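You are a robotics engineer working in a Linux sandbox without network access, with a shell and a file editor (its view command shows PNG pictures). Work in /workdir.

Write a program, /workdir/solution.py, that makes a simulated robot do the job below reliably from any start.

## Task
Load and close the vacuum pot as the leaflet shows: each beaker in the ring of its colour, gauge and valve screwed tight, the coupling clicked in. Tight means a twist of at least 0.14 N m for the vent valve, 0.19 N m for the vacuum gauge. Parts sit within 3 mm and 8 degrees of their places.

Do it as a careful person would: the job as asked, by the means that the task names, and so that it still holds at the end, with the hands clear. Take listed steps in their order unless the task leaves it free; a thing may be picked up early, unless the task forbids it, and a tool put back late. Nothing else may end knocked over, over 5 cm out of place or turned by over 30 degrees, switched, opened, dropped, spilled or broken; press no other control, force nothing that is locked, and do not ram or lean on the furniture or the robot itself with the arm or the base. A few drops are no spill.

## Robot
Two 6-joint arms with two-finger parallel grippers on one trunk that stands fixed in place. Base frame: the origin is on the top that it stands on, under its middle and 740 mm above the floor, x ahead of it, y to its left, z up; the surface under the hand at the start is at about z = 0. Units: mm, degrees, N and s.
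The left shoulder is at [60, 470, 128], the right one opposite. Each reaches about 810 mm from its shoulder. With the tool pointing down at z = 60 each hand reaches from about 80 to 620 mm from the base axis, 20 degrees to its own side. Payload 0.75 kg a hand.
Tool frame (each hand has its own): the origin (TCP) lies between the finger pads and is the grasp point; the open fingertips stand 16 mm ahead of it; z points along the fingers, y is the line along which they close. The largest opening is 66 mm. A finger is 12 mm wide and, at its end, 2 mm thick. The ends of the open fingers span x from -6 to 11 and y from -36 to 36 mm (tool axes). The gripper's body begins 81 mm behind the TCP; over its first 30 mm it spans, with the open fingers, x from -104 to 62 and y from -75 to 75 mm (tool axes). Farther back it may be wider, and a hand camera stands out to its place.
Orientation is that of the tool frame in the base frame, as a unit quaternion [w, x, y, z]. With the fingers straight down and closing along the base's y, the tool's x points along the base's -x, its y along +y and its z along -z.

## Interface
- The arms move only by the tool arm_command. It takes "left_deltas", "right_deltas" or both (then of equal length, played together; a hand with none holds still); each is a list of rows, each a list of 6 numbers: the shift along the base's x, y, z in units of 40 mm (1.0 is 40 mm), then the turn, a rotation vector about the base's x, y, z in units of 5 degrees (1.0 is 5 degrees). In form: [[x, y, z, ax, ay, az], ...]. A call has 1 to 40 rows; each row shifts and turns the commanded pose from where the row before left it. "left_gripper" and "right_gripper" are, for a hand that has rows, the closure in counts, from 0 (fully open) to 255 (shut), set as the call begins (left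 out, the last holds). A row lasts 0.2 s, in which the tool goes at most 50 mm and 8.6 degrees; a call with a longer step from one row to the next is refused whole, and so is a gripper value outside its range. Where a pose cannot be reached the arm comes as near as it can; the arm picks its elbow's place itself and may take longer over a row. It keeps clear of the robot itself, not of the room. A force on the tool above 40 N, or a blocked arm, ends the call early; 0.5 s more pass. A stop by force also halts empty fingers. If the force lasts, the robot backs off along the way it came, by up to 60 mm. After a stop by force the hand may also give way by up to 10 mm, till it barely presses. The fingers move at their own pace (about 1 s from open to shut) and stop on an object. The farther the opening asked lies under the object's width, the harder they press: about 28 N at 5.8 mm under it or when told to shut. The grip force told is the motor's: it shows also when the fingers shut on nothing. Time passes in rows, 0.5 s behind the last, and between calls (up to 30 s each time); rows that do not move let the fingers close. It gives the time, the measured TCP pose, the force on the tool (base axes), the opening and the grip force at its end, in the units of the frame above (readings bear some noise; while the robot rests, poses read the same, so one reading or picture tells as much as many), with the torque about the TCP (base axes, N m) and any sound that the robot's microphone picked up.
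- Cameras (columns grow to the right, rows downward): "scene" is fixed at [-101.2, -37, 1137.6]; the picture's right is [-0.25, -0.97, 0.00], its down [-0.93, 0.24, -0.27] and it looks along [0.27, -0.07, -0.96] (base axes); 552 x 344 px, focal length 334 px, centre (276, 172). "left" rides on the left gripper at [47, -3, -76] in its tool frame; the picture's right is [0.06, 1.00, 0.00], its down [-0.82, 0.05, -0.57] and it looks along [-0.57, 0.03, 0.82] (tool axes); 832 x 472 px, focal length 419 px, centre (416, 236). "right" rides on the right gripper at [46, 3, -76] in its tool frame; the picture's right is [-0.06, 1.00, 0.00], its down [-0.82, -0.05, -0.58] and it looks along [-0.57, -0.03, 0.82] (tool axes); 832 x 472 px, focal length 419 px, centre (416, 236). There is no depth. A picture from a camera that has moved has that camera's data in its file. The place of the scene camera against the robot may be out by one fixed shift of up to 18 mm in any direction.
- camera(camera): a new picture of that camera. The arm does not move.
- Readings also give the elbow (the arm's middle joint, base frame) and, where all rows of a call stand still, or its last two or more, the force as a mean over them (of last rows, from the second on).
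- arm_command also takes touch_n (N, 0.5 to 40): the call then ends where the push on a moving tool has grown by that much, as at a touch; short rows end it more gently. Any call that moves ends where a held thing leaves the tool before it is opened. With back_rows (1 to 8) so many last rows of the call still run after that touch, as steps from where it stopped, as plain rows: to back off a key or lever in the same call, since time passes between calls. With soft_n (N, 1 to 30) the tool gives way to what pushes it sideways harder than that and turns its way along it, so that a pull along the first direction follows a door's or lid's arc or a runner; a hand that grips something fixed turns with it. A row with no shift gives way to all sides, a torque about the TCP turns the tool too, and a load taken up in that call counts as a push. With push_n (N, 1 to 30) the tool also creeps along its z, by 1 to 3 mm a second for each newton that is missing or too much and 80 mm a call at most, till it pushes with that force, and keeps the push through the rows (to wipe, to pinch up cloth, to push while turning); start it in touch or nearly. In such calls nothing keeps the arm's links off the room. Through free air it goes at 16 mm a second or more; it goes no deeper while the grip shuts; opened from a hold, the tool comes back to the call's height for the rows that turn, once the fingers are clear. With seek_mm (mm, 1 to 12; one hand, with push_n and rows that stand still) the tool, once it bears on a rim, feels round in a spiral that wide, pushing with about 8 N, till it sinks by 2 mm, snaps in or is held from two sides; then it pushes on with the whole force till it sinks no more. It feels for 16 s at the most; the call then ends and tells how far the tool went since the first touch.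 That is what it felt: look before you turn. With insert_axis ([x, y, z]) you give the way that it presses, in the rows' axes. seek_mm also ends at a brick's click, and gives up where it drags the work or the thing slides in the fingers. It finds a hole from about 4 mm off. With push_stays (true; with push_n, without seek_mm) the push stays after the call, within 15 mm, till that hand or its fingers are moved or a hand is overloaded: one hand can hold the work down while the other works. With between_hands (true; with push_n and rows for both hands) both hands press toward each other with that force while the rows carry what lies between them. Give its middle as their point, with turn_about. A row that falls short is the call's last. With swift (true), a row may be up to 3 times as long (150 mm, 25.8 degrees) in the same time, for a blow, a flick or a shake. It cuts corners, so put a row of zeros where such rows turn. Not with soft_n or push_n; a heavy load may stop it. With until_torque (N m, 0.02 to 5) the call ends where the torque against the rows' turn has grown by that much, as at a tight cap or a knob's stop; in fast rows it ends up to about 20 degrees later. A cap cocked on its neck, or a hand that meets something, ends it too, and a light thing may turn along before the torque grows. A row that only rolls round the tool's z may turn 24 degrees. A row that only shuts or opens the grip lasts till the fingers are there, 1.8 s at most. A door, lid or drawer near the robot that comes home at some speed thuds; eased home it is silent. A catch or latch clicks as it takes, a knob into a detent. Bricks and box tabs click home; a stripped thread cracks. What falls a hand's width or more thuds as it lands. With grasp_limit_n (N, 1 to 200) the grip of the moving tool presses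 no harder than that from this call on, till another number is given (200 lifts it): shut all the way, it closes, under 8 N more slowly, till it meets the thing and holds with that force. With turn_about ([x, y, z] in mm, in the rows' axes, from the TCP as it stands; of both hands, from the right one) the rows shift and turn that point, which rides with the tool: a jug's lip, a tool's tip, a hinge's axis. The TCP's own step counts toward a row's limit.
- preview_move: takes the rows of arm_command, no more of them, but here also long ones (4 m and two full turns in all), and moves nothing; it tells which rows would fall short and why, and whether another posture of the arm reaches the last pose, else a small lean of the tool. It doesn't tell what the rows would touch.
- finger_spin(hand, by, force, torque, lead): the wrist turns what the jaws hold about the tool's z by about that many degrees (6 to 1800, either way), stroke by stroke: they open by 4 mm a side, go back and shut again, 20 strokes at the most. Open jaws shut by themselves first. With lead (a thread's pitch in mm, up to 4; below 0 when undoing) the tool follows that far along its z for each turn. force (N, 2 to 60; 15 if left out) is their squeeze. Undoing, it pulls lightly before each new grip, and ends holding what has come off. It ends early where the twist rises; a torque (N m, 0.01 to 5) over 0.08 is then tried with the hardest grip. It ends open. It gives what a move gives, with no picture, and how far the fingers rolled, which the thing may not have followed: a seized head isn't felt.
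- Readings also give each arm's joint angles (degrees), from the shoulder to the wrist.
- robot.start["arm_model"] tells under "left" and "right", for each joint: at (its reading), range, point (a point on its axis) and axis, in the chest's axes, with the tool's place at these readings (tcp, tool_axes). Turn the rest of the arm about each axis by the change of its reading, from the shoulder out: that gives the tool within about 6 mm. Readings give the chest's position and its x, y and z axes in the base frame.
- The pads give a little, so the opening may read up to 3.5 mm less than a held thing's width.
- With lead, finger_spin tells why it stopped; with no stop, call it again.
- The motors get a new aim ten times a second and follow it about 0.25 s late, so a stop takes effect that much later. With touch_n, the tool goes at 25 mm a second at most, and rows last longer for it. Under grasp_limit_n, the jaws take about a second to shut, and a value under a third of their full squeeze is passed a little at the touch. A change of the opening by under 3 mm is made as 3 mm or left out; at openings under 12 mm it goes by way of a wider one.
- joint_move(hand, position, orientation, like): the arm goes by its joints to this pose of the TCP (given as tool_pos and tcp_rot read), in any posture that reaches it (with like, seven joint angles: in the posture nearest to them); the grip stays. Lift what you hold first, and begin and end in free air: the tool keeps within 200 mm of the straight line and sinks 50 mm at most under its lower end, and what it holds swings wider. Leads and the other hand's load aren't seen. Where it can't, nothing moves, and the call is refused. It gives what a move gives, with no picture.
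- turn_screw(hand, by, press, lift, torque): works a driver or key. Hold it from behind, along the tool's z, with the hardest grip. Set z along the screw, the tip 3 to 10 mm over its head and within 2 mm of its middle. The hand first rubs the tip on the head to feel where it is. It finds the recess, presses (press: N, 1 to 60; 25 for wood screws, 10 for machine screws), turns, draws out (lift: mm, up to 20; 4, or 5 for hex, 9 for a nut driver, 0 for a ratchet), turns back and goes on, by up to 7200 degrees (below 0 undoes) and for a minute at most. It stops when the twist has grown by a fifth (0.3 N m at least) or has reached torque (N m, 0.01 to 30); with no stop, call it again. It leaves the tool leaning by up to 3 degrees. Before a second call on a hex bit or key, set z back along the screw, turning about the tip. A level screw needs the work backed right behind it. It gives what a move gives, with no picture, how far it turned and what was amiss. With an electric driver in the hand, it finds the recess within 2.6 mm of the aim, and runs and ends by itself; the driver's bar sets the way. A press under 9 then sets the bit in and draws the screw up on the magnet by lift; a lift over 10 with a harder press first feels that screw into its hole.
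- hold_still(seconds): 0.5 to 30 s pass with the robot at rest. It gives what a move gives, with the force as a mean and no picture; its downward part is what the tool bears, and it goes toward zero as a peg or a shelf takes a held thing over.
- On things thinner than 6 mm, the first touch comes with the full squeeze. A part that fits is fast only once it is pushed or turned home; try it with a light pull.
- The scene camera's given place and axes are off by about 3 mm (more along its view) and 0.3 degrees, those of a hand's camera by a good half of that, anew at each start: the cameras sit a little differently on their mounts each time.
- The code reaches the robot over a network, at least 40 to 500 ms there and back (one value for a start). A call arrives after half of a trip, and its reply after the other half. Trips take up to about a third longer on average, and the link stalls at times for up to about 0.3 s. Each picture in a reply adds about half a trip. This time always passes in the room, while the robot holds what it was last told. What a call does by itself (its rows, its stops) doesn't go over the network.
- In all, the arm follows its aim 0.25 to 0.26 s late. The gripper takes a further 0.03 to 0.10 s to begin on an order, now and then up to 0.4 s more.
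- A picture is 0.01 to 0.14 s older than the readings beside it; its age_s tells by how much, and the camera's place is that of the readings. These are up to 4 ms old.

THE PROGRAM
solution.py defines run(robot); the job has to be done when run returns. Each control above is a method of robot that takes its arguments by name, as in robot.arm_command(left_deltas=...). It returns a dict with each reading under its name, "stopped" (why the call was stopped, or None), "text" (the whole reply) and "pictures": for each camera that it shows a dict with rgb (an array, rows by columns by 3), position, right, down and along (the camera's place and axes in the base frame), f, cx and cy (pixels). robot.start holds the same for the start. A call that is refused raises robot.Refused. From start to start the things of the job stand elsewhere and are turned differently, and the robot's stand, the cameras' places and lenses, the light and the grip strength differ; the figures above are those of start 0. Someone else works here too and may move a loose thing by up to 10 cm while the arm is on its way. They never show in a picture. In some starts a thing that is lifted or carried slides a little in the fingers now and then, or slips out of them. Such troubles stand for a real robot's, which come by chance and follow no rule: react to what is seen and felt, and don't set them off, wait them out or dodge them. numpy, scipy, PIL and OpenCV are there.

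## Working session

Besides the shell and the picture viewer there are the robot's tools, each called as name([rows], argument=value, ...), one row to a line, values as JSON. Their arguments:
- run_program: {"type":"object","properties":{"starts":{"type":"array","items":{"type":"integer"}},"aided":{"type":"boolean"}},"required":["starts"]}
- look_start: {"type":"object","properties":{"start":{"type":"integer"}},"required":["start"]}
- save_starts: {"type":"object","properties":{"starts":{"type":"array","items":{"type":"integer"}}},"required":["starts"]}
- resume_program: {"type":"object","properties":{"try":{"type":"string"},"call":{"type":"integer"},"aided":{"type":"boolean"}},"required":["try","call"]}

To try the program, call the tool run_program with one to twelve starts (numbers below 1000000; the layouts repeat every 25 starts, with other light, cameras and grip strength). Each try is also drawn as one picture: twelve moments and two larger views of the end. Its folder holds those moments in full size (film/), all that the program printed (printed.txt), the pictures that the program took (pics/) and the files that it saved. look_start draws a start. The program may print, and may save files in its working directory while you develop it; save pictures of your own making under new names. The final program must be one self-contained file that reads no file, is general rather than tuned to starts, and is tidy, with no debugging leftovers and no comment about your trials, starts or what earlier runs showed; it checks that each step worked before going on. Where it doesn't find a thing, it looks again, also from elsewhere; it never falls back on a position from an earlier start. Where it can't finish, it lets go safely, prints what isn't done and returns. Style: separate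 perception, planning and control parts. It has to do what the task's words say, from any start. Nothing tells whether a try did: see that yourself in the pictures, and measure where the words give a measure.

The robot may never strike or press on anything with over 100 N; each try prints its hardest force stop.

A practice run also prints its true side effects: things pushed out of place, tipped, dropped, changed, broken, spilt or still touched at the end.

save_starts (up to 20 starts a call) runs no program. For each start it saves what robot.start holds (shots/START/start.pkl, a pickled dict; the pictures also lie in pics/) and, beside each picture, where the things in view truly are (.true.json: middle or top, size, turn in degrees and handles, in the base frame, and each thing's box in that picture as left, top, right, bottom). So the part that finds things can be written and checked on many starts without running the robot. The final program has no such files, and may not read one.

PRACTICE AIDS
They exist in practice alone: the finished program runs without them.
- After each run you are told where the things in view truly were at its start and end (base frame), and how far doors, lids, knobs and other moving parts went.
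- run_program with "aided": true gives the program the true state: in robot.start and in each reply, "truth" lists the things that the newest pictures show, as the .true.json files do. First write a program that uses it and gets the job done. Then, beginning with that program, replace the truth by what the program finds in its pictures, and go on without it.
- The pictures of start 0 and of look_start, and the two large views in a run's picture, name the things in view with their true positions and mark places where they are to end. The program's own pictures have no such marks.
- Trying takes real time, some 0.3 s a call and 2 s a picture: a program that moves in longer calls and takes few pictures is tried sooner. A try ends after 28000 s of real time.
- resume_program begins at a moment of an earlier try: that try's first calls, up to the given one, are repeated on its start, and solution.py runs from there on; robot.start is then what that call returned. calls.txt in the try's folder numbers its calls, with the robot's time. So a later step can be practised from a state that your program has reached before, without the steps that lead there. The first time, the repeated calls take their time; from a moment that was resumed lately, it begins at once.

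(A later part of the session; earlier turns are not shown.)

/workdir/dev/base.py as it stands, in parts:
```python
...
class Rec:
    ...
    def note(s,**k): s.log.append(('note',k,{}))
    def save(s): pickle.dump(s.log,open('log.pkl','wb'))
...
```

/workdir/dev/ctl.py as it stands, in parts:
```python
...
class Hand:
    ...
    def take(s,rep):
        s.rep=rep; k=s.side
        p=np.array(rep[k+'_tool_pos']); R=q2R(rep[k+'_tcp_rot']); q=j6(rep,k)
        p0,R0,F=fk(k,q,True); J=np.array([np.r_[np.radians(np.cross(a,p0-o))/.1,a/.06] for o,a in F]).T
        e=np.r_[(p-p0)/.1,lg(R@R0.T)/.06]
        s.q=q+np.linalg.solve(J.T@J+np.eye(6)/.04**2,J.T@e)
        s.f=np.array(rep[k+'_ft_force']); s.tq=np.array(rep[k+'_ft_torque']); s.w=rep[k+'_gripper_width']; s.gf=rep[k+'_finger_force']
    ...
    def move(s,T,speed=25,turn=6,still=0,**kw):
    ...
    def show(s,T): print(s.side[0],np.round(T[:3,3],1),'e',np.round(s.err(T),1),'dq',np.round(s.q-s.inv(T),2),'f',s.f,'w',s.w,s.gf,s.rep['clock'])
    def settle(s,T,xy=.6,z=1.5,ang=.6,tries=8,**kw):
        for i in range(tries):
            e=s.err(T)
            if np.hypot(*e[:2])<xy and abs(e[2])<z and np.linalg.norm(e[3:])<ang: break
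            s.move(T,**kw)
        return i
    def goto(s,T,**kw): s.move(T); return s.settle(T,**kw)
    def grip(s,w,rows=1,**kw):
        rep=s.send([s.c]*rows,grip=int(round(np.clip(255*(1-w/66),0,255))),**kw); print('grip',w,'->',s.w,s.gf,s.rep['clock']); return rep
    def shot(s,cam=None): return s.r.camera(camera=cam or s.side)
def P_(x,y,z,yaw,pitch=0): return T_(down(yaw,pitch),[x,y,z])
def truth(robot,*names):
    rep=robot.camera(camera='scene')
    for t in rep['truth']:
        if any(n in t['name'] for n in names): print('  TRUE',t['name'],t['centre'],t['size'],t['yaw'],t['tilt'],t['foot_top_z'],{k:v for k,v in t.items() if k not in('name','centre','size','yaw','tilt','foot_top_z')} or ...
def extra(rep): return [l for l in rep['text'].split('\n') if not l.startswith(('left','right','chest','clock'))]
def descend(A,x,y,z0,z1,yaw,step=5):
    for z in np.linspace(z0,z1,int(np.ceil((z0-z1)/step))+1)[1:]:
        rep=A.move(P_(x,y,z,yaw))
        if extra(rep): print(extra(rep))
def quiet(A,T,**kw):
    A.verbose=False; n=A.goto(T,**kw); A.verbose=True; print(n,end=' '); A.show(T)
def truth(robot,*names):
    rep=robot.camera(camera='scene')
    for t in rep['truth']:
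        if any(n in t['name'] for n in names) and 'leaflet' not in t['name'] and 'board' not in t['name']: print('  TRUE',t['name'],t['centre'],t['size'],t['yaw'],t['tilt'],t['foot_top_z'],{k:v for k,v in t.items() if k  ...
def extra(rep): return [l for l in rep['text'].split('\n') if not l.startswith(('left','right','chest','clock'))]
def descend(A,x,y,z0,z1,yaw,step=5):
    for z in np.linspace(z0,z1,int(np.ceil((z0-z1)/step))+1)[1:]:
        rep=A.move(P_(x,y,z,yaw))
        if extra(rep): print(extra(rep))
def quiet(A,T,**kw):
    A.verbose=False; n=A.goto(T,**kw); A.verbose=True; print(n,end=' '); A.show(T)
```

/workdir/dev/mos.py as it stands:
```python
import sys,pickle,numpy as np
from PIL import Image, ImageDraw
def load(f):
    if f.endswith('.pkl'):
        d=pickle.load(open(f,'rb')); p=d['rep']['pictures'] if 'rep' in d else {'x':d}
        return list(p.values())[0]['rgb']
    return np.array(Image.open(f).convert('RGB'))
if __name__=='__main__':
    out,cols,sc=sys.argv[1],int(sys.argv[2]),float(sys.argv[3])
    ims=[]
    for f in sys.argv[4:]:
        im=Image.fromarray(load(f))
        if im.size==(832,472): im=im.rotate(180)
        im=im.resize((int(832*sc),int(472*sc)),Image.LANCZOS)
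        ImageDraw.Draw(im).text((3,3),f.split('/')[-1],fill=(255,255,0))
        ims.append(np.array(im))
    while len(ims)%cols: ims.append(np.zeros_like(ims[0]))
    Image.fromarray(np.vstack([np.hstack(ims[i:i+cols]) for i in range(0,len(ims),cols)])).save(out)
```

View /workdir/pics/v.png

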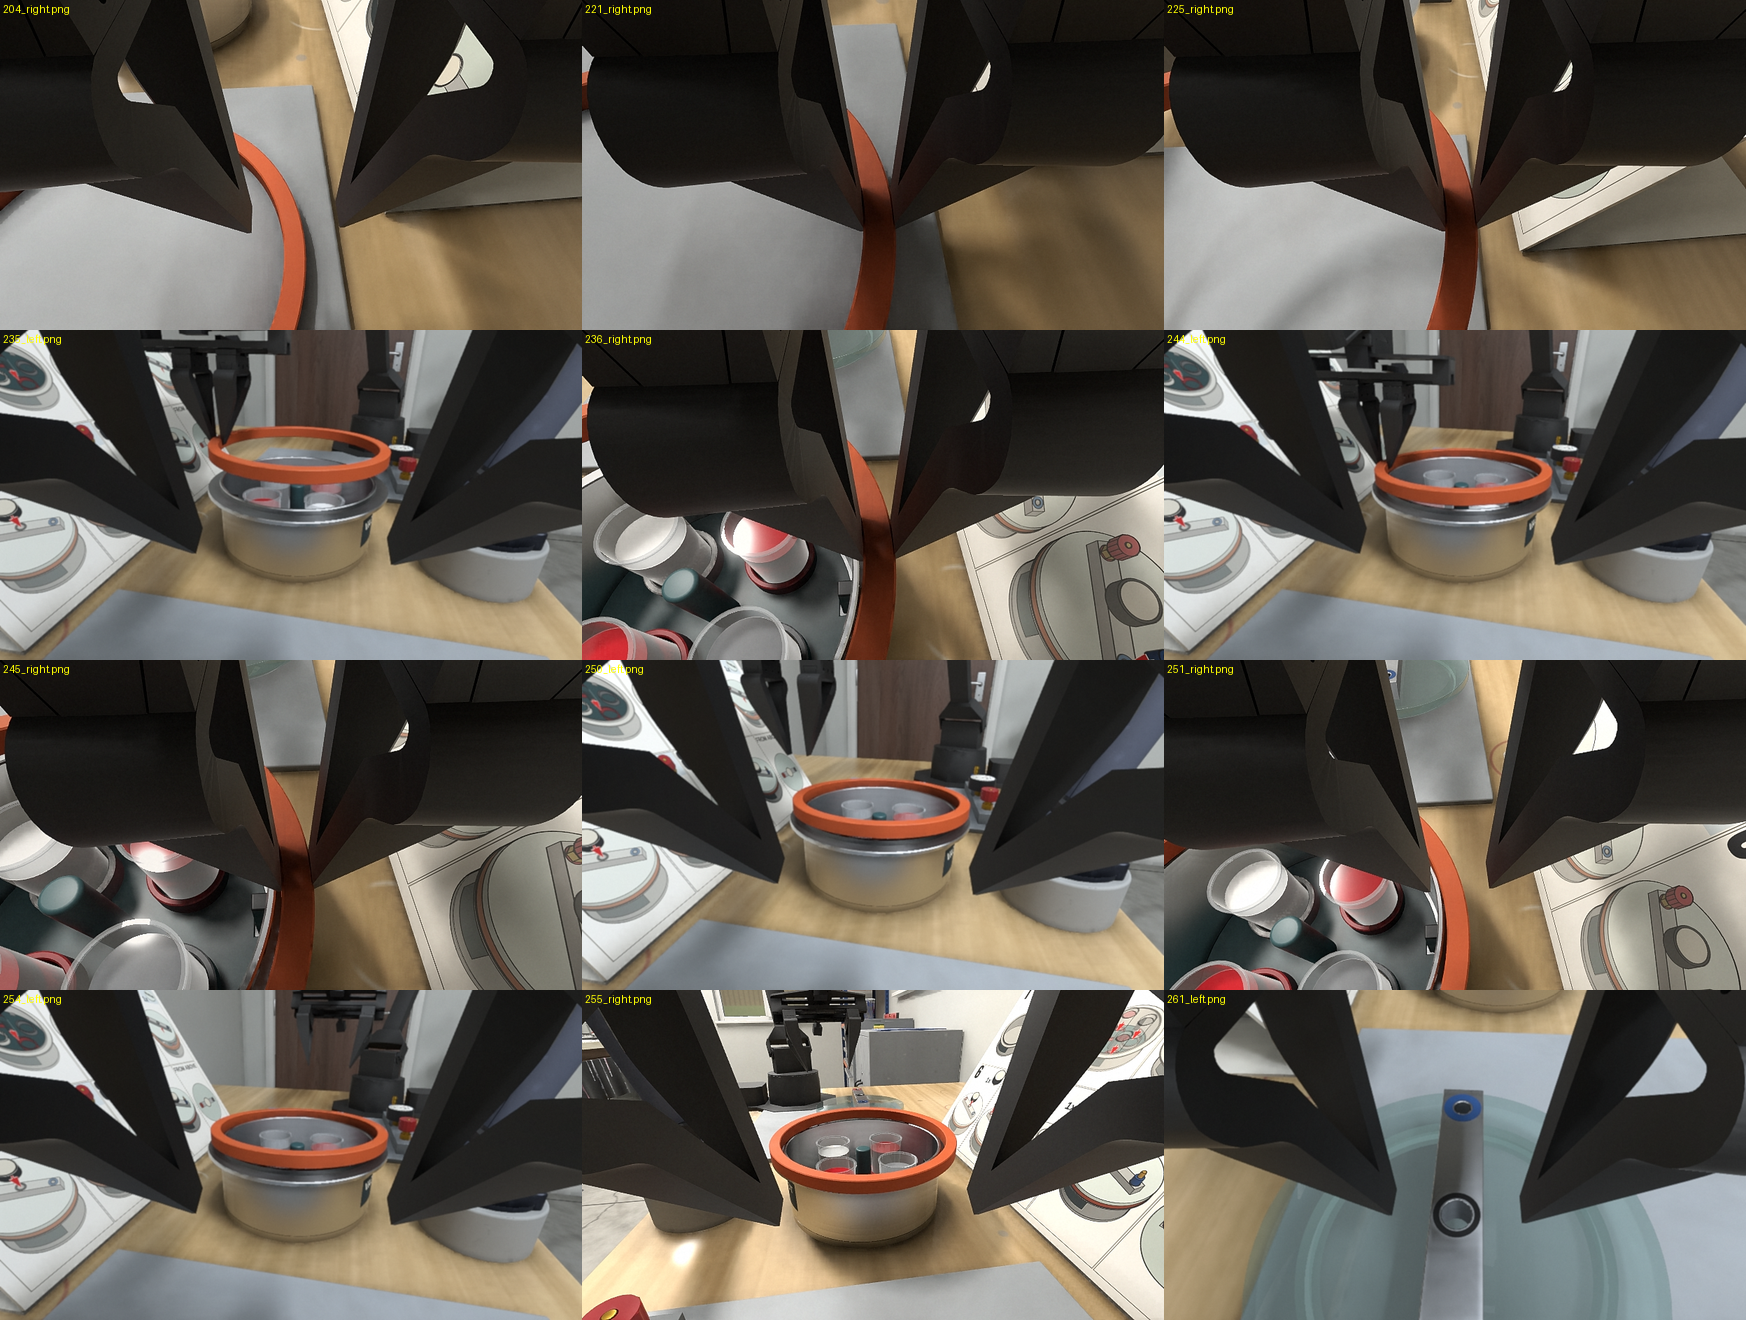

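```bash
cd /workdir
cat > dev/e7.py <<'E'
def tr(robot,name):
    for t in robot.camera(camera='scene')['truth']:
        if t['name']==name: return np.array(t['centre'])
def run(robot):
    robot=Rec(robot); L=Hand(robot,'left'); R=Hand(robot,'right')
    def both(n): robot.note(target=n); L.shot(); R.shot()
    try:
        x,y=266.3,-12.2
        quiet(R,P_(x,y,105,90)); truth(robot,'ring'); descend(R,x,y,105,91,90,5); both('ring'); truth(robot,'ring','pot'); R.grip(20,3); R.move(P_(x,y,150,90)); truth(robot,'ring','pot'); both('ring')
        R.move(P_(165,-230,135,86,30)); R.grip(66); both('ring')
        L.move(P_(210,305,150,-90)); L.grip(44); quiet(L,P_(210,305,90,-90)); descend(L,210,305,90,52,-90,10); L.settle(P_(210,305,52,-90))
        L.grip(0,4); L.move(P_(210,305,100,-90)); L.move(P_(210,305,170,-90))
        quiet(L,P_(180,-20,150,-90)); descend(L,180,-20,150,130,-90,8); both('lid'); truth(robot,'lid')
        descend(L,180,-20,130,109,-90,5); both('lid'); truth(robot,'lid','ring','pot'); L.grip(44,3); L.move(P_(180,-20,200,-90)); truth(robot,'lid','ring','pot'); both('lid'); L.move(P_(150,190,175,-82,30)); L.grip(66); both('lid')
        R.move(P_(165,-230,200,90)); R.move(P_(150,-265,150,0)); both('fit')
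        R.move(P_(140,-265,90,-150+360,30)) if 0 else None
    finally: robot.save()
E
cat dev/base.py dev/ctl.py dev/e7.py > solution.py; sed -n 230,238p runs/010_start12/calls.txt
```

```text
230 304.0 s arm_command
231 305.0 s arm_command
232 305.9 s arm_command
233 306.1 s camera
234 308.2 s arm_command
235 308.4 s camera
236 309.9 s arm_command
237 311.7 s arm_command
238 311.9 s camera
```

resume_program(try="010_start12", call=234, aided=true)

```text
start 12: the program ran to its end; ended at 389 s after 66 calls; force stops 0; side effects: none; picture: runs/011_start12/film.png
truly, at the start (base frame, mm): vacuum pot middle [180.0, -20.0, 37.0], turned -90.0 degrees; beaker carrier middle [72.0, 187.0, 37.0], turned -90.0 degrees; red resin beaker middle [236.0, -311.0, 34.0], turned -90.0 degrees; red resin beaker middle [236.0, -239.0, 34.0], turned -90.0 degrees; grey resin beaker middle [164.0, -239.0, 34.0], turned -90.0 degrees; white resin beaker middle [164.0, -311.0, 34.0], turned -90.0 degrees; sealing ring middle [200.0, -275.0, 14.0], turned -90.0 degrees; acrylic lid middle [210.0, 305.0, 30.0], turned -90.0 degrees; vacuum gauge middle [35.0, -265.0, 36.0], turned -90.0 degrees; vent valve middle [35.0, -190.0, 36.0], turned -90.0 degrees; hose coupling middle [35.0, -340.0, 37.0], turned -90.0 degrees; beaker board middle [150.0, -275.0, 13.0], turned -90.0 degrees; vacuum lid board middle [150.0, 255.0, 4.0], turned -90.0 degrees
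truly, at the end (base frame, mm): vacuum pot middle [180.0, -20.0, 37.0], turned -90.0 degrees; beaker carrier middle [180.0, -20.0, 37.0], turned -90.0 degrees; red resin beaker middle [151.0, -52.0, 38.0], turned -180.0 degrees; red resin beaker middle [210.0, 11.0, 38.0], turned -89.0 degrees; grey resin beaker middle [211.0, -51.0, 38.0], turned 92.0 degrees; white resin beaker middle [149.0, 11.0, 38.0], turned 0.0 degrees; sealing ring middle [181.0, -28.0, 80.0], turned -84.0 degrees; acrylic lid middle [180.0, -24.0, 95.0], turned -90.0 degrees; vacuum gauge middle [35.0, -265.0, 36.0], turned -90.0 degrees; vent valve middle [35.0, -190.0, 36.0], turned -90.0 degrees; hose coupling middle [35.0, -340.0, 37.0], turned -90.0 degrees; beaker board middle [150.0, -275.0, 13.0], turned -90.0 degrees; vacuum lid board middle [150.0, 255.0, 4.0], turned -90.0 degrees; vacuum pot leaflet middle [430.0, -40.0, 133.0], turned -89.0 degrees
1.9 32.9 344.6
l [210. 305. 170.] e [ 0.2 -0.3  1.   0.1  0.2 -0.7] dq [-0.1   0.2  -0.35  0.12  0.36 -0.79] f [ -0.1  -3.5 -13.8] w 21.9 33.4 346.3
7 l [180. -20. 150.] e [0.3 2.3 0.7 0.5 0.  0. ] dq [-0.07 -0.14  0.09 -0.06  0.51 -0.04] f [-1.5 11.2 -7.6] w 21.9 33.0 358.7
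l [180.  -20.  143.3] e [-0.  -0.9  2.3 -0.4 -0.   0. ] dq [ 0.01 -0.16 -0.16  0.06 -0.1   0.04] f [ 1.3 -2.3 -0.6] w 21.9 33.2 359.7
l [180.  -20.  136.7] e [-0.1 -0.1  0.2 -0.1 -0.3 -0.1] dq [ 0.13 -0.09  0.1  -0.27 -0.13  0.03] f [ 1.  -1.2 -0.2] w 21.9 33.2 360.6
l [180. -20. 130.] e [-1.5  0.1 -1.9  0.1  0.1 -0.1] dq [ 0.15  0.04  0.29  0.05 -0.2   0.04] f [-0.3 -3.2 -0.6] w 21.9 33.0 361.6
  TRUE acrylic lid [179.0, -25.0, 107.0] [186.0, 186.0, 44.0] -90.0 0 [84.0, 130.0] 
l [180.  -20.  125.8] e [ 0.6  0.2 -0.1  0.1  0.1 -0.1] dq [-0.11  0.08 -0.12  0.09  0.16 -0.18] f [-1.8  4.6 -1.8] w 21.9 33.3 363.6
l [180.  -20.  121.6] e [ 1.2 -0.5  1.8 -0.1  0.  -0. ] dq [-0.13  0.09 -0.49  0.04  0.35 -0.18] f [ 0.3 -1.1  0.4] w 21.9 33.0 364.6
l [180.  -20.  117.4] e [-0.6  0.7 -1.   0.2  0.  -0. ] dq [ 0.06 -0.01  0.2  -0.02 -0.01  0.03] f [ 1.3 -3.  -0.6] w 21.9 33.0 365.5
l [180.  -20.  113.2] e [-0.7  0.9  2.2  0.2 -0.1 -0.1] dq [ 0.1  -0.15 -0.18 -0.12  0.52  0.05] f [ 0.  -2.5  9.8] w 21.9 33.9 366.5
l [180. -20. 109.] e [-0.6  0.9  6.3 -0.3 -0.2 -0. ] dq [ 0.09 -0.73  0.02 -0.1   0.34  0.08] f [-0.3  0.7 18.6] w 21.9 32.7 367.4
  TRUE vacuum pot [180.0, -20.0, 37.0] [186.0, 186.0, 74.0] -90.0 0 [0.0, 74.0] 
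  TRUE sealing ring [181.0, -27.0, 80.0] [184.0, 184.0, 12.0] -84.0 0 [74.0, 86.0] 
  TRUE acrylic lid [180.0, -24.0, 95.0] [186.0, 186.0, 44.0] -90.0 0 [73.0, 118.0] 
grip 44 -> 43.4 0.1 370.3
l [180. -20. 200.] e [ 1.7 -5.2 -6.  -0.7 -0.1  0.2] dq [-0.08  0.67  0.01  0.06 -1.35  0.16] f [-3.7 19.9 -6.7] w 43.9 0.1 372.2
  TRUE vacuum pot [180.0, -20.0, 37.0] [186.0, 186.0, 74.0] -90.0 0 [0.0, 74.0] 
  TRUE sealing ring [181.0, -28.0, 80.0] [184.0, 184.0, 12.0] -84.0 0 [74.0, 86.0] 
  TRUE acrylic lid [180.0, -24.0, 95.0] [186.0, 186.0, 44.0] -90.0 0 [73.0, 118.0] 
l [150. 190. 175.] e [-0.6  1.1  2.8 -0.4  0.   0.2] dq [-0.02 -0.62  0.01  0.06  0.22  0.24] f [ 1.8 -9.3  3.8] w 43.9 0.1 378.5
grip 66 -> 66.0 0.1 379.6
r [ 165. -230.  200.] e [ 0.8  0.  -4.1 -0.4 -0.2 -0.2] dq [ 0.14  0.33  0.5  -0.38 -0.56  0.36] f [-2.4 -8.5 -5.1] w 65.8 0.0 383.0
r [ 150. -265.  150.] e [-0.7  0.2  4.8 -1.4 -0.5  0.4] dq [ 1.07  0.47 -1.31 -1.02  1.88  0.91] f [2.8 9.  2.4] w 65.8 0.0 388.4
```

```bash
cd /workdir && grep -n " 27[0-4]\.. s" runs/010_start12/calls.txt
```

```text
199:199 270.7 s arm_command
200:200 271.6 s arm_command
201:201 272.6 s arm_command
202:202 273.7 s arm_command
203:203 274.0 s camera
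204:204 274.4 s camera
205:205 274.8 s camera
```

resume_program(try="010_start12", call=202, aided=true)

```text
start 12: the program ran to its end; ended at 355 s after 68 calls; force stops 0; side effects: none; picture: runs/012_start12/film.png
truly, at the start (base frame, mm): vacuum pot middle [180.0, -20.0, 37.0], turned -90.0 degrees; beaker carrier middle [72.0, 187.0, 37.0], turned -90.0 degrees; red resin beaker middle [236.0, -311.0, 34.0], turned -90.0 degrees; red resin beaker middle [236.0, -239.0, 34.0], turned -90.0 degrees; grey resin beaker middle [164.0, -239.0, 34.0], turned -90.0 degrees; white resin beaker middle [164.0, -311.0, 34.0], turned -90.0 degrees; sealing ring middle [200.0, -275.0, 14.0], turned -90.0 degrees; acrylic lid middle [210.0, 305.0, 30.0], turned -90.0 degrees; vacuum gauge middle [35.0, -265.0, 36.0], turned -90.0 degrees; vent valve middle [35.0, -190.0, 36.0], turned -90.0 degrees; hose coupling middle [35.0, -340.0, 37.0], turned -90.0 degrees; beaker board middle [150.0, -275.0, 13.0], turned -90.0 degrees; vacuum lid board middle [150.0, 255.0, 4.0], turned -90.0 degrees
truly, at the end (base frame, mm): vacuum pot middle [180.0, -20.0, 37.0], turned -90.0 degrees; beaker carrier middle [180.0, -20.0, 37.0], turned -90.0 degrees; red resin beaker middle [151.0, -52.0, 38.0], turned -180.0 degrees; red resin beaker middle [210.0, 11.0, 38.0], turned -89.0 degrees; grey resin beaker middle [211.0, -51.0, 38.0], turned 92.0 degrees; white resin beaker middle [149.0, 11.0, 38.0], turned 0.0 degrees; sealing ring middle [180.0, -21.0, 75.0], turned -85.0 degrees; acrylic lid middle [181.0, -20.0, 90.0], turned -90.0 degrees; vacuum gauge middle [35.0, -265.0, 36.0], turned -90.0 degrees; vent valve middle [35.0, -190.0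, 36.0], turned -90.0 degrees; hose coupling middle [35.0, -340.0, 37.0], turned -90.0 degrees; beaker board middle [150.0, -275.0, 13.0], turned -90.0 degrees; vacuum lid board middle [150.0, 255.0, 4.0], turned -90.0 degrees; vacuum pot leaflet middle [430.0, -40.0, 133.0], turned -89.0 degrees
l [210. 305. 170.] e [ 1.9 -0.7  0.9  0.3  0.2  0.1] dq [-0.19  0.55 -0.59 -0.06  0.37 -0.1 ] f [  1.   -2.3 -13. ] w 21.9 32.7 312.8
7 l [180. -20. 150.] e [ 0.6  0.   1.  -0.1  0.2  0.2] dq [-0.13 -0.01 -0.17  0.17  0.15  0.04] f [  1.3 -10.6  -7.6] w 21.9 32.9 324.3
l [180.  -20.  143.3] e [ 2.2 -0.7  1.6 -0.3 -0.3  0.1] dq [-0.13 -0.04 -0.24 -0.24 -0.09  0.03] f [  2.7 -11.6  -1.4] w 21.9 32.6 325.2
l [180.  -20.  136.7] e [-0.6 -0.2  1.2 -0.1 -0.1 -0.1] dq [ 0.09 -0.13 -0.01 -0.04 -0.01  0.03] f [ 2.5 -9.8 -1.3] w 21.9 33.7 326.1
l [180. -20. 130.] e [-0.1  0.3  2.6 -0.1 -0.2 -0.1] dq [ 0.07 -0.24 -0.09 -0.15  0.19  0.01] f [ 2.  -6.5 -0.9] w 21.9 33.3 327.0
  TRUE acrylic lid [181.0, -20.0, 111.0] [186.0, 186.0, 44.0] -90.0 0 [89.0, 134.0] 
l [180.  -20.  125.8] e [-0.2  0.3  0.8 -0.3 -0.2 -0.1] dq [ 0.07 -0.34  0.43 -0.15 -0.4   0.03] f [ 0.9 -3.8 -0.1] w 21.9 32.9 329.1
l [180.  -20.  121.6] e [-0.   0.4 -0.5 -0.1  0.1  0.2] dq [-0.07 -0.12  0.3   0.16 -0.24  0.15] f [-1.7  3.3 -2.8] w 21.9 33.0 330.1
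l [180.  -20.  117.4] e [ 0.3 -0.1  1.2 -0.1  0.  -0.1] dq [-0.05 -0.04 -0.16  0.05  0.14 -0.14] f [ 1.  -1.2  0.6] w 21.9 33.5 331.1
l [180.  -20.  113.2] e [ 0.3 -0.2  1.  -0.1  0.  -0.1] dq [-0.04 -0.06 -0.1   0.04  0.03 -0.16] f [ 0.3 -1.9  0.1] w 21.9 33.1 332.0
l [180. -20. 109.] e [ 0.3 -0.2  1.8  0.2 -0.2 -0.1] dq [ 0.06  0.08 -0.49 -0.22  0.52 -0.04] f [ 2.7 -8.7 10. ] w 21.9 33.1 333.0
  TRUE vacuum pot [180.0, -20.0, 37.0] [186.0, 186.0, 74.0] -90.0 0 [0.0, 74.0] 
  TRUE sealing ring [180.0, -21.0, 75.0] [184.0, 184.0, 12.0] -85.0 0 [69.0, 81.0] 
  TRUE acrylic lid [181.0, -20.0, 90.0] [186.0, 186.0, 44.0] -90.0 0 [68.0, 112.0] 
grip 44 -> 43.9 0.0 335.8
l [180. -20. 200.] e [-0.7 -1.1  1.6 -0.7 -0.1  0.2] dq [ 0.08 -0.37  0.32  0.07 -0.63  0.25] f [-3.7 19.7 -7.9] w 43.9 0.1 337.7
  TRUE vacuum pot [180.0, -20.0, 37.0] [186.0, 186.0, 74.0] -90.0 0 [0.0, 74.0] 
  TRUE sealing ring [180.0, -21.0, 75.0] [184.0, 184.0, 12.0] -85.0 0 [69.0, 81.0] 
  TRUE acrylic lid [181.0, -20.0, 90.0] [186.0, 186.0, 44.0] -90.0 0 [68.0, 112.0] 
l [150. 190. 175.] e [-0.1 -0.2  4.1 -0.4  0.1 -0.1] dq [-0.15 -0.39 -0.4   0.33  0.43 -0.27] f [  1.8 -10.    2.6] w 43.9 0.0 343.8
grip 66 -> 66.0 0.0 344.9
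r [ 165. -230.  200.] e [-0.5  3.5 -5.9 -0.2  0.9  1.1] dq [-0.11  1.09  0.18  0.71 -0.66 -1.33] f [-1.5 -7.8 -5.5] w 65.6 0.1 348.4
r [ 150. -265.  150.] e [-0.2 -2.   5.4 -2.8 -1.2  0.6] dq [ 1.82  0.81 -1.64 -2.28  2.94  1.77] f [2.1 6.1 2.7] w 65.6 0.1 353.8
```

```bash
cd /workdir && tail -4 runs/012_start12/calls.txt
cat > dev/e8.py <<'E'
def run(robot):
    robot=Rec(robot); L=Hand(robot,'left'); R=Hand(robot,'right')
    def both(n): robot.note(target=n); L.shot(); R.shot()
    try:
        R.move(P_(100,-265,150,90)); quiet(R,P_(35,-265,100,90)); robot.note(target='gauge0'); R.shot(); descend(R,35,-265,100,52,90,10); R.settle(P_(35,-265,52,90)); R.shot()
        R.grip(0,4); R.shot(); R.move(P_(35,-265,100,90)); R.move(P_(60,-250,200,90)); truth(robot,'gauge'); R.shot()
        quiet(R,P_(180,-20,175,75)); L.goto(P_(165,150,140,-85,45)); both('gauge'); truth(robot,'gauge')
        descend(R,180,-20,175,140,75,5); both('gauge'); truth(robot,'gauge','lid')
    finally: robot.save()
E
cat dev/base.py dev/ctl.py dev/e8.py > solution.py
```

```text
267 348.4 s arm_command
268 353.8 s arm_command
269 354.1 s camera
270 354.4 s camera
```

```bash
cd /workdir && sed -i 's/L.goto(P_(165,150,140,-85,45))/L.move(P_(165,165,140,-85,45))/' dev/e8.py && cat dev/base.py dev/ctl.py dev/e8.py > solution.py
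```

```text
(no output)
```

resume_program(try="012_start12", call=268, aided=true)

```text
start 12: the program ran to its end; ended at 393 s after 35 calls; force stops 0; side effects: vp gauge is still touched; picture: runs/013_start12/film.png
truly, at the start (base frame, mm): vacuum pot middle [180.0, -20.0, 37.0], turned -90.0 degrees; beaker carrier middle [72.0, 187.0, 37.0], turned -90.0 degrees; red resin beaker middle [236.0, -311.0, 34.0], turned -90.0 degrees; red resin beaker middle [236.0, -239.0, 34.0], turned -90.0 degrees; grey resin beaker middle [164.0, -239.0, 34.0], turned -90.0 degrees; white resin beaker middle [164.0, -311.0, 34.0], turned -90.0 degrees; sealing ring middle [200.0, -275.0, 14.0], turned -90.0 degrees; acrylic lid middle [210.0, 305.0, 30.0], turned -90.0 degrees; vacuum gauge middle [35.0, -265.0, 36.0], turned -90.0 degrees; vent valve middle [35.0, -190.0, 36.0], turned -90.0 degrees; hose coupling middle [35.0, -340.0, 37.0], turned -90.0 degrees; beaker board middle [150.0, -275.0, 13.0], turned -90.0 degrees; vacuum lid board middle [150.0, 255.0, 4.0], turned -90.0 degrees
truly, at the end (base frame, mm): vacuum pot middle [180.0, -20.0, 37.0], turned -90.0 degrees; beaker carrier middle [180.0, -20.0, 37.0], turned -90.0 degrees; red resin beaker middle [151.0, -52.0, 38.0], turned -180.0 degrees; red resin beaker middle [210.0, 11.0, 38.0], turned -89.0 degrees; grey resin beaker middle [211.0, -50.0, 38.0], turned 92.0 degrees; white resin beaker middle [149.0, 11.0, 38.0], turned 0.0 degrees; sealing ring middle [180.0, -21.0, 75.0], turned -85.0 degrees; acrylic lid middle [181.0, -20.0, 90.0], turned -90.0 degrees; vacuum gauge middle [181.0, -20.0, 130.0], turned -105.0 degrees; vent valve middle [35.0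, -191.0, 36.0], turned -90.0 degrees; hose coupling middle [35.0, -341.0, 37.0], turned -90.0 degrees; vacuum lid board middle [150.0, 255.0, 4.0], turned -90.0 degrees; vacuum pot leaflet middle [430.0, -40.0, 133.0], turned -89.0 degrees; beaker board middle [150.0, -276.0, 13.0], turned -90.0 degrees
2.6 -7.2 -4. ] w 65.6 0.1 361.3
r [  35.  -265.    90.4] e [-0.8  0.8  2.   0.2 -0.1  0.1] dq [ 0.33 -0.16 -0.31 -0.16  0.3   0.34] f [-1.8  0.7  6. ] w 65.6 0.1 362.6
r [  35.  -265.    80.8] e [ 0.3 -0.5 -0.3 -0.2  0.4  0.1] dq [-0.46  0.04  0.03  0.47  0.09 -0.84] f [-1.5  1.2  6.4] w 65.6 0.0 363.6
r [  35.  -265.    71.2] e [ 1.1  0.3  0.1 -0.2 -0.2  0. ] dq [-0.17  0.15 -0.15 -0.19  0.17 -0.11] f [0.9 0.6 8.3] w 65.6 0.0 364.6
r [  35.  -265.    61.6] e [-0.4 -0.3 -0.  -0.   0.2 -0.2] dq [-0.08 -0.06  0.05  0.23  0.    0.01] f [1.4 0.7 6. ] w 65.6 0.0 365.5
r [  35. -265.   52.] e [-0.5  0.3  1.4  0.2  0.   0. ] dq [ 0.09 -0.26 -0.1   0.04  0.19  0.04] f [-1.4  0.7  6.7] w 65.6 0.0 366.5
grip 0 -> 44.7 32.7 368.8
r [  35. -265.  100.] e [ 0.1 -0.7 -3.4  0.2 -0.  -0.1] dq [ 0.06  0.05  0.68 -0.06 -0.92  0.22] f [-1.3  1.2 -9.3] w 44.7 33.1 370.5
r [  60. -250.  200.] e [-0.7  1.9 -0.4 -0.5 -0.1 -0.6] dq [ 0.34  0.74 -0.46 -0.15  0.24  0.96] f [-1.6 -8.3 -7.1] w 44.7 32.9 372.6
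  TRUE vacuum gauge [59.0, -248.0, 183.0] [46.0, 46.0, 42.0] -91.0 1 [162.0, 205.0] 
4 r [180. -20. 175.] e [ 0.2  0.2  0.7  0.  -0.4  0.1] dq [ 0.13 -0.06 -0.04 -0.35 -0.04  0.03] f [ 5.7 16.9  2.8] w 44.7 33.3 381.1
l [165. 165. 140.] e [-0.7  0.6  2.5 -0.7  0.1 -0. ] dq [-0.22 -0.59  0.24  1.21  0.1  -1.09] f [0.7 1.4 4.5] w 66.0 0.1 383.9
  TRUE vacuum gauge [180.0, -20.0, 159.0] [46.0, 46.0, 42.0] -105.0 1 [137.0, 180.0] 
r [180. -20. 170.] e [-0.2 -1.3  1.1 -0.1 -0.1  0.1] dq [ 0.03 -0.26  0.18 -0.12  0.13 -0.08] f [1.2 7.3 4.3] w 44.7 33.3 385.9
r [180. -20. 165.] e [-0.2 -0.7  2.4  0.2  0.  -0. ] dq [-0.02 -0.3   0.    0.05  0.15 -0.  ] f [0.9 6.  5.3] w 44.7 32.7 386.8
r [180. -20. 160.] e [ 0.8  0.2  0.7  0.   0.1 -0.1] dq [-0.11  0.05 -0.2   0.07  0.13 -0.06] f [0.2 3.7 5.7] w 44.7 32.7 387.8
r [180. -20. 155.] e [ 1.   0.6 -0.1  0.2  0.  -0.1] dq [-0.13  0.08 -0.09  0.07 -0.14 -0.07] f [0.1 2.8 4.8] w 44.7 33.0 388.7
r [180. -20. 150.] e [ 0.5 -0.4 -0.8  0.1  0.1 -0. ] dq [-0.11 -0.06  0.26  0.07 -0.23 -0.07] f [1.4 3.2 5.2] w 44.7 32.7 389.6
r [180. -20. 145.] e [ 0.9 -0.2  2.  -0.  -0.3 -0.1] dq [ 0.03 -0.09 -0.24 -0.33  0.26  0.2 ] f [ 4.2 10.2 15.1] w 44.7 33.5 390.6
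r [180. -20. 140.] e [ 0.8 -0.3  7.   0.3 -0.4 -0.1] dq [ 0.03 -0.45 -0.63 -0.32  0.73  0.2 ] f [ 4.3  3.8 19.7] w 44.7 33.1 391.5
  TRUE acrylic lid [181.0, -20.0, 90.0] [186.0, 186.0, 44.0] -90.0 0 [68.0, 112.0] 
  TRUE vacuum gauge [181.0, -20.0, 130.0] [46.0, 46.0, 42.0] -105.0 0 [109.0, 151.0]
```

```bash
cd /workdir && python3 dev/mos.py pics/v.png 2 1 $(ls runs/013_start12/pics/*_{left,right}.png | sort ); tail -12 runs/013_start12/calls.txt
```

```text
292 384.4 s camera
293 384.8 s camera
294 385.9 s arm_command
295 386.8 s arm_command
296 387.8 s arm_command
297 388.7 s arm_command
298 389.6 s arm_command
299 390.6 s arm_command
300 391.5 s arm_command
301 391.8 s camera
302 392.1 s camera
303 392.5 s camera
```

View /workdir/pics/v.png

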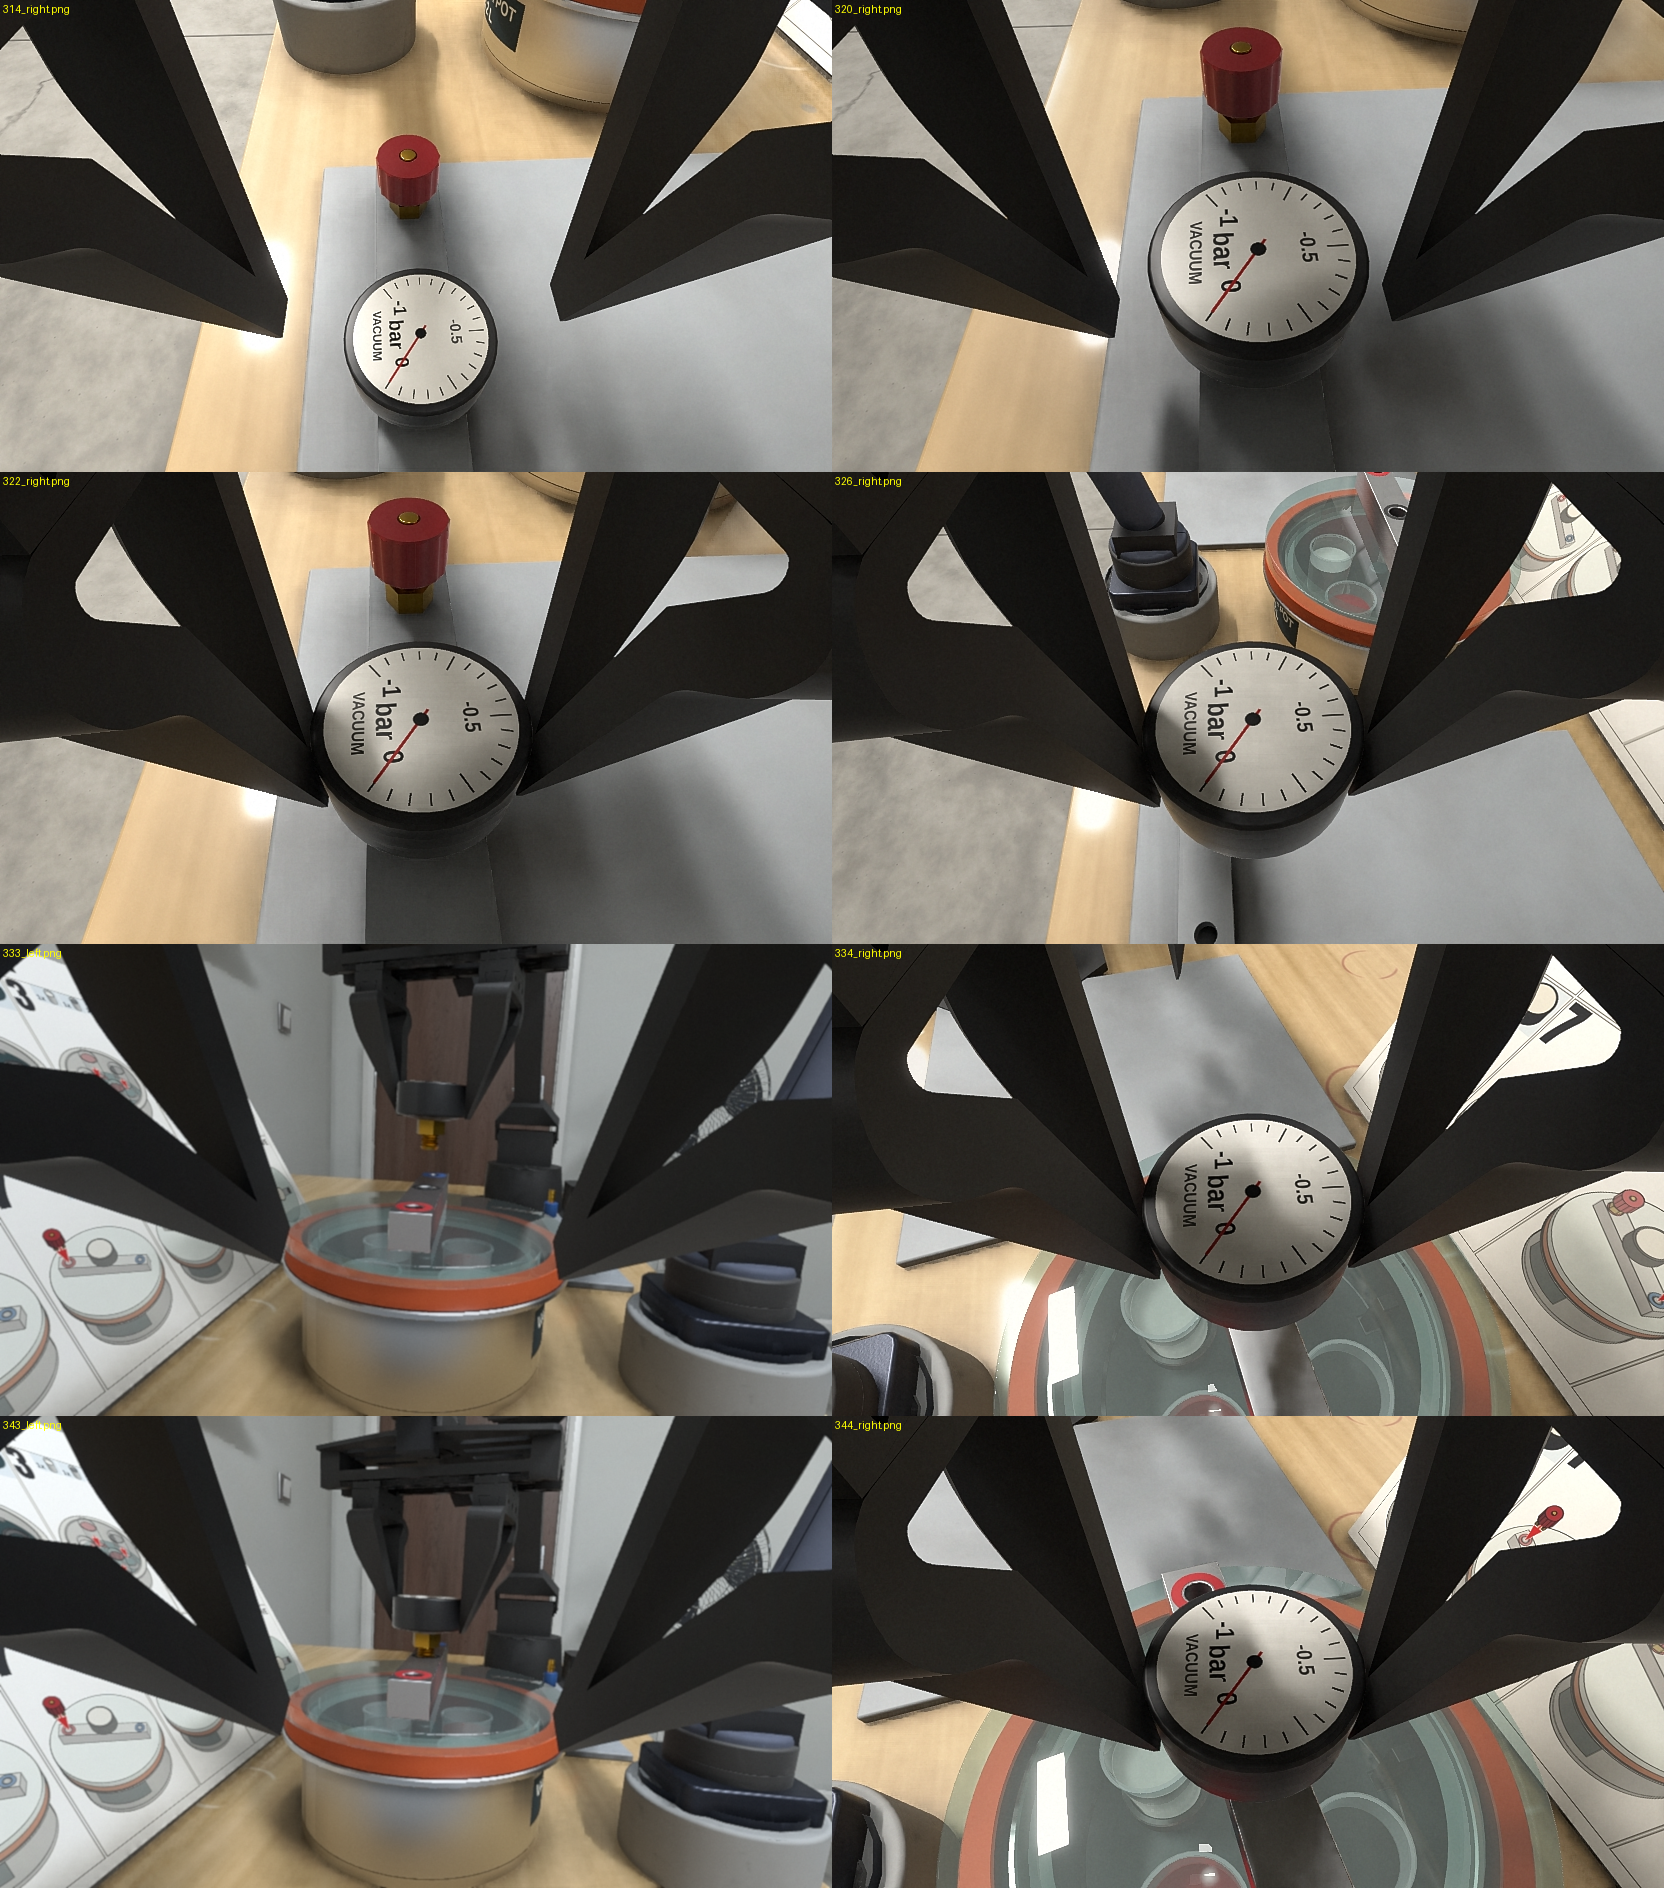

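```bash
cd /workdir && cat > dev/e9.py <<'E'
def run(robot):
    robot=Rec(robot); L=Hand(robot,'left'); R=Hand(robot,'right')
    def both(n): robot.note(target=n); L.shot(); R.shot()
    try:
        for i in range(5):
            rep=robot.finger_spin(hand='right',by=360,lead=1.5,torque=.26); R.take(rep); print(rep['stopped'],extra(rep),[k for k in rep if not k.startswith(('left','right','chest'))]); R.show(P_(180,-20,147,75)); print(R.q,R.tq); truth(robot,'gauge','lid','pot'); both('spin')
    finally: robot.save()
E
cat dev/base.py dev/ctl.py dev/e9.py > solution.py
```

```text
(no output)
```

resume_program(try="013_start12", call=299, aided=true)

```text
start 12: the program ran to its end; ended at 438 s after 20 calls; force stops 0; side effects: none; picture: runs/014_start12/film.png
truly, at the start (base frame, mm): vacuum pot middle [180.0, -20.0, 37.0], turned -90.0 degrees; beaker carrier middle [72.0, 187.0, 37.0], turned -90.0 degrees; red resin beaker middle [236.0, -311.0, 34.0], turned -90.0 degrees; red resin beaker middle [236.0, -239.0, 34.0], turned -90.0 degrees; grey resin beaker middle [164.0, -239.0, 34.0], turned -90.0 degrees; white resin beaker middle [164.0, -311.0, 34.0], turned -90.0 degrees; sealing ring middle [200.0, -275.0, 14.0], turned -90.0 degrees; acrylic lid middle [210.0, 305.0, 30.0], turned -90.0 degrees; vacuum gauge middle [35.0, -265.0, 36.0], turned -90.0 degrees; vent valve middle [35.0, -190.0, 36.0], turned -90.0 degrees; hose coupling middle [35.0, -340.0, 37.0], turned -90.0 degrees; beaker board middle [150.0, -275.0, 13.0], turned -90.0 degrees; vacuum lid board middle [150.0, 255.0, 4.0], turned -90.0 degrees
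truly, at the end (base frame, mm): vacuum pot middle [180.0, -20.0, 37.0], turned -90.0 degrees; beaker carrier middle [180.0, -20.0, 37.0], turned -90.0 degrees; red resin beaker middle [151.0, -52.0, 38.0], turned -180.0 degrees; red resin beaker middle [210.0, 11.0, 38.0], turned -89.0 degrees; grey resin beaker middle [211.0, -50.0, 38.0], turned 92.0 degrees; white resin beaker middle [149.0, 11.0, 38.0], turned 0.0 degrees; sealing ring middle [180.0, -21.0, 75.0], turned -85.0 degrees; acrylic lid middle [181.0, -20.0, 90.0], turned -90.0 degrees; vacuum gauge middle [181.0, -20.0, 129.0], turned 105.0 degrees; vent valve middle [35.0, -191.0, 36.0], turned -90.0 degrees; hose coupling middle [35.0, -341.0, 37.0], turned -90.0 degrees; vacuum lid board middle [150.0, 255.0, 4.0], turned -90.0 degrees; vacuum pot leaflet middle [430.0, -40.0, 133.0], turned -89.0 degrees; beaker board middle [150.0, -276.0, 13.0], turned -90.0 degrees
  -0.64   9.74 175.21] f [0.1 0.8 0.7] w 0.0 17.5 427.1
[ 74.01172487  22.1495107   66.19629784   0.59940615  93.84302142 175.21129726] [-0.27  0.01 -0.02]
  TRUE vacuum pot [180.0, -20.0, 37.0] [186.0, 186.0, 74.0] -90.0 0 [0.0, 74.0] 
  TRUE acrylic lid [181.0, -20.0, 90.0] [186.0, 186.0, 44.0] -90.0 0 [68.0, 112.0] 
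  TRUE vacuum gauge [181.0, -20.0, 129.0] [46.0, 46.0, 42.0] 105.0 0 [108.0, 150.0] 
the jaws are shut, and hold nothing ['fingers rolled: 0.0', 'strokes: 0', 'stopped: the jaws are shut, and hold nothing'] ['stopped', 'text', 'clock', 'fingers rolled', 'strokes', 'truth', 'pictures']
r [180. -20. 147.] e [   2.2    0.1   45.1    0.5   -1.6 -175.2] dq [ -0.     0.38  -9.22  -0.65   9.73 175.21] f [ 0.4 -0.1  0.5] w 0.0 18.1 430.4
[ 73.99587698  22.15983846  66.18040909   0.59328423  93.8296295  175.20631789] [-0.2  -0.03 -0.03]
  TRUE vacuum pot [180.0, -20.0, 37.0] [186.0, 186.0, 74.0] -90.0 0 [0.0, 74.0] 
  TRUE acrylic lid [181.0, -20.0, 90.0] [186.0, 186.0, 44.0] -90.0 0 [68.0, 112.0] 
  TRUE vacuum gauge [181.0, -20.0, 129.0] [46.0, 46.0, 42.0] 105.0 0 [108.0, 150.0] 
the jaws are shut, and hold nothing ['fingers rolled: 0.0', 'strokes: 0', 'stopped: the jaws are shut, and hold nothing'] ['stopped', 'text', 'clock', 'fingers rolled', 'strokes', 'truth', 'pictures']
r [180. -20. 147.] e [   2.3    0.1   45.1    0.5   -1.6 -175.2] dq [ -0.02   0.38  -9.22  -0.62   9.72 175.23] f [-0.2  0.5  0.2] w 0.0 18.1 433.6
[ 73.97221073  22.15732388  66.18093408   0.62089639  93.81625331 175.22619058] [-0.16  0.   -0.02]
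  TRUE vacuum pot [180.0, -20.0, 37.0] [186.0, 186.0, 74.0] -90.0 0 [0.0, 74.0] 
  TRUE acrylic lid [181.0, -20.0, 90.0] [186.0, 186.0, 44.0] -90.0 0 [68.0, 112.0] 
  TRUE vacuum gauge [181.0, -20.0, 129.0] [46.0, 46.0, 42.0] 105.0 0 [108.0, 150.0] 
the jaws are shut, and hold nothing ['fingers rolled: 0.0', 'strokes: 0', 'stopped: the jaws are shut, and hold nothing'] ['stopped', 'text', 'clock', 'fingers rolled', 'strokes', 'truth', 'pictures']
r [180. -20. 147.] e [   2.4    0.1   45.2    0.5   -1.5 -175.2] dq [ -0.04   0.38  -9.24  -0.63   9.71 175.22] f [0.1 0.  0.6] w 0.0 17.7 436.9
[ 73.95634797  22.15974909  66.15992485   0.61481277  93.8059932  175.22124928] [-0.14 -0.03 -0.04]
  TRUE vacuum pot [180.0, -20.0, 37.0] [186.0, 186.0, 74.0] -90.0 0 [0.0, 74.0] 
  TRUE acrylic lid [181.0, -20.0, 90.0] [186.0, 186.0, 44.0] -90.0 0 [68.0, 112.0] 
  TRUE vacuum gauge [181.0, -20.0, 129.0] [46.0, 46.0, 42.0] 105.0 0 [108.0, 150.0]
```

```bash
cd /workdir && head -14 runs/014_start12/printed.txt | cut -c1-420; python3 dev/mos.py pics/v.png 2 0.8 $(ls runs/014_start12/pics/*_{left,right}.png | sort |head -4)
```

```text
the force on the tool changed by as much as was asked; the commanded pose is now the measured one ['stopped: the force on the tool changed by as much as was asked; the commanded pose is now the measured one', 'fingers rolled: 150.0', 'strokes: 2'] ['stopped', 'text', 'clock', 'fingers rolled', 'strokes', 'truth', 'pictures']
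r [180. -20. 147.] e [   1.5   -0.5   43.8    0.4   -2.  -175.1] dq [  0.05   0.4   -9.    -0.62   9.74 175.2 ] f [ -3.6 -11.4  -6.8] w 66.0 0.1 420.7
[ 74.04466472  22.17921125  66.40243875   0.61729579  93.83910356 175.19883984] [ 0.32 -0.21  0.02]
  TRUE vacuum pot [180.0, -20.0, 37.0] [186.0, 186.0, 74.0] -90.0 0 [0.0, 74.0] 
  TRUE acrylic lid [181.0, -20.0, 90.0] [186.0, 186.0, 44.0] -90.0 0 [68.0, 112.0] 
  TRUE vacuum gauge [181.0, -20.0, 129.0] [46.0, 46.0, 42.0] 105.0 0 [108.0, 150.0] 
the jaws are shut, and hold nothing ['fingers rolled: 0.0', 'strokes: 0', 'stopped: the jaws are shut, and hold nothing'] ['stopped', 'text', 'clock', 'fingers rolled', 'strokes', 'truth', 'pictures']
r [180. -20. 147.] e [   2.    -0.    45.1    0.5   -1.6 -175.2] dq [  0.02   0.37  -9.21  -0.64   9.74 175.21] f [0.1 0.8 0.7] w 0.0 17.5 427.1
[ 74.01172487  22.1495107   66.19629784   0.59940615  93.84302142 175.21129726] [-0.27  0.01 -0.02]
  TRUE vacuum pot [180.0, -20.0, 37.0] [186.0, 186.0, 74.0] -90.0 0 [0.0, 74.0] 
  TRUE acrylic lid [181.0, -20.0, 90.0] [186.0, 186.0, 44.0] -90.0 0 [68.0, 112.0] 
  TRUE vacuum gauge [181.0, -20.0, 129.0] [46.0, 46.0, 42.0] 105.0 0 [108.0, 150.0] 
the jaws are shut, and hold nothing ['fingers rolled: 0.0', 'strokes: 0', 'stopped: the jaws are shut, and hold nothing'] ['stopped', 'text', 'clock', 'fingers rolled', 'strokes', 'truth', 'pictures']
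r [180. -20. 147.] e [   2.2    0.1   45.1    0.5   -1.6 -175.2] dq [ -0.     0.38  -9.22  -0.65   9.73 175.21] f [ 0.4 -0.1  0.5] w 0.0 18.1 430.4
```

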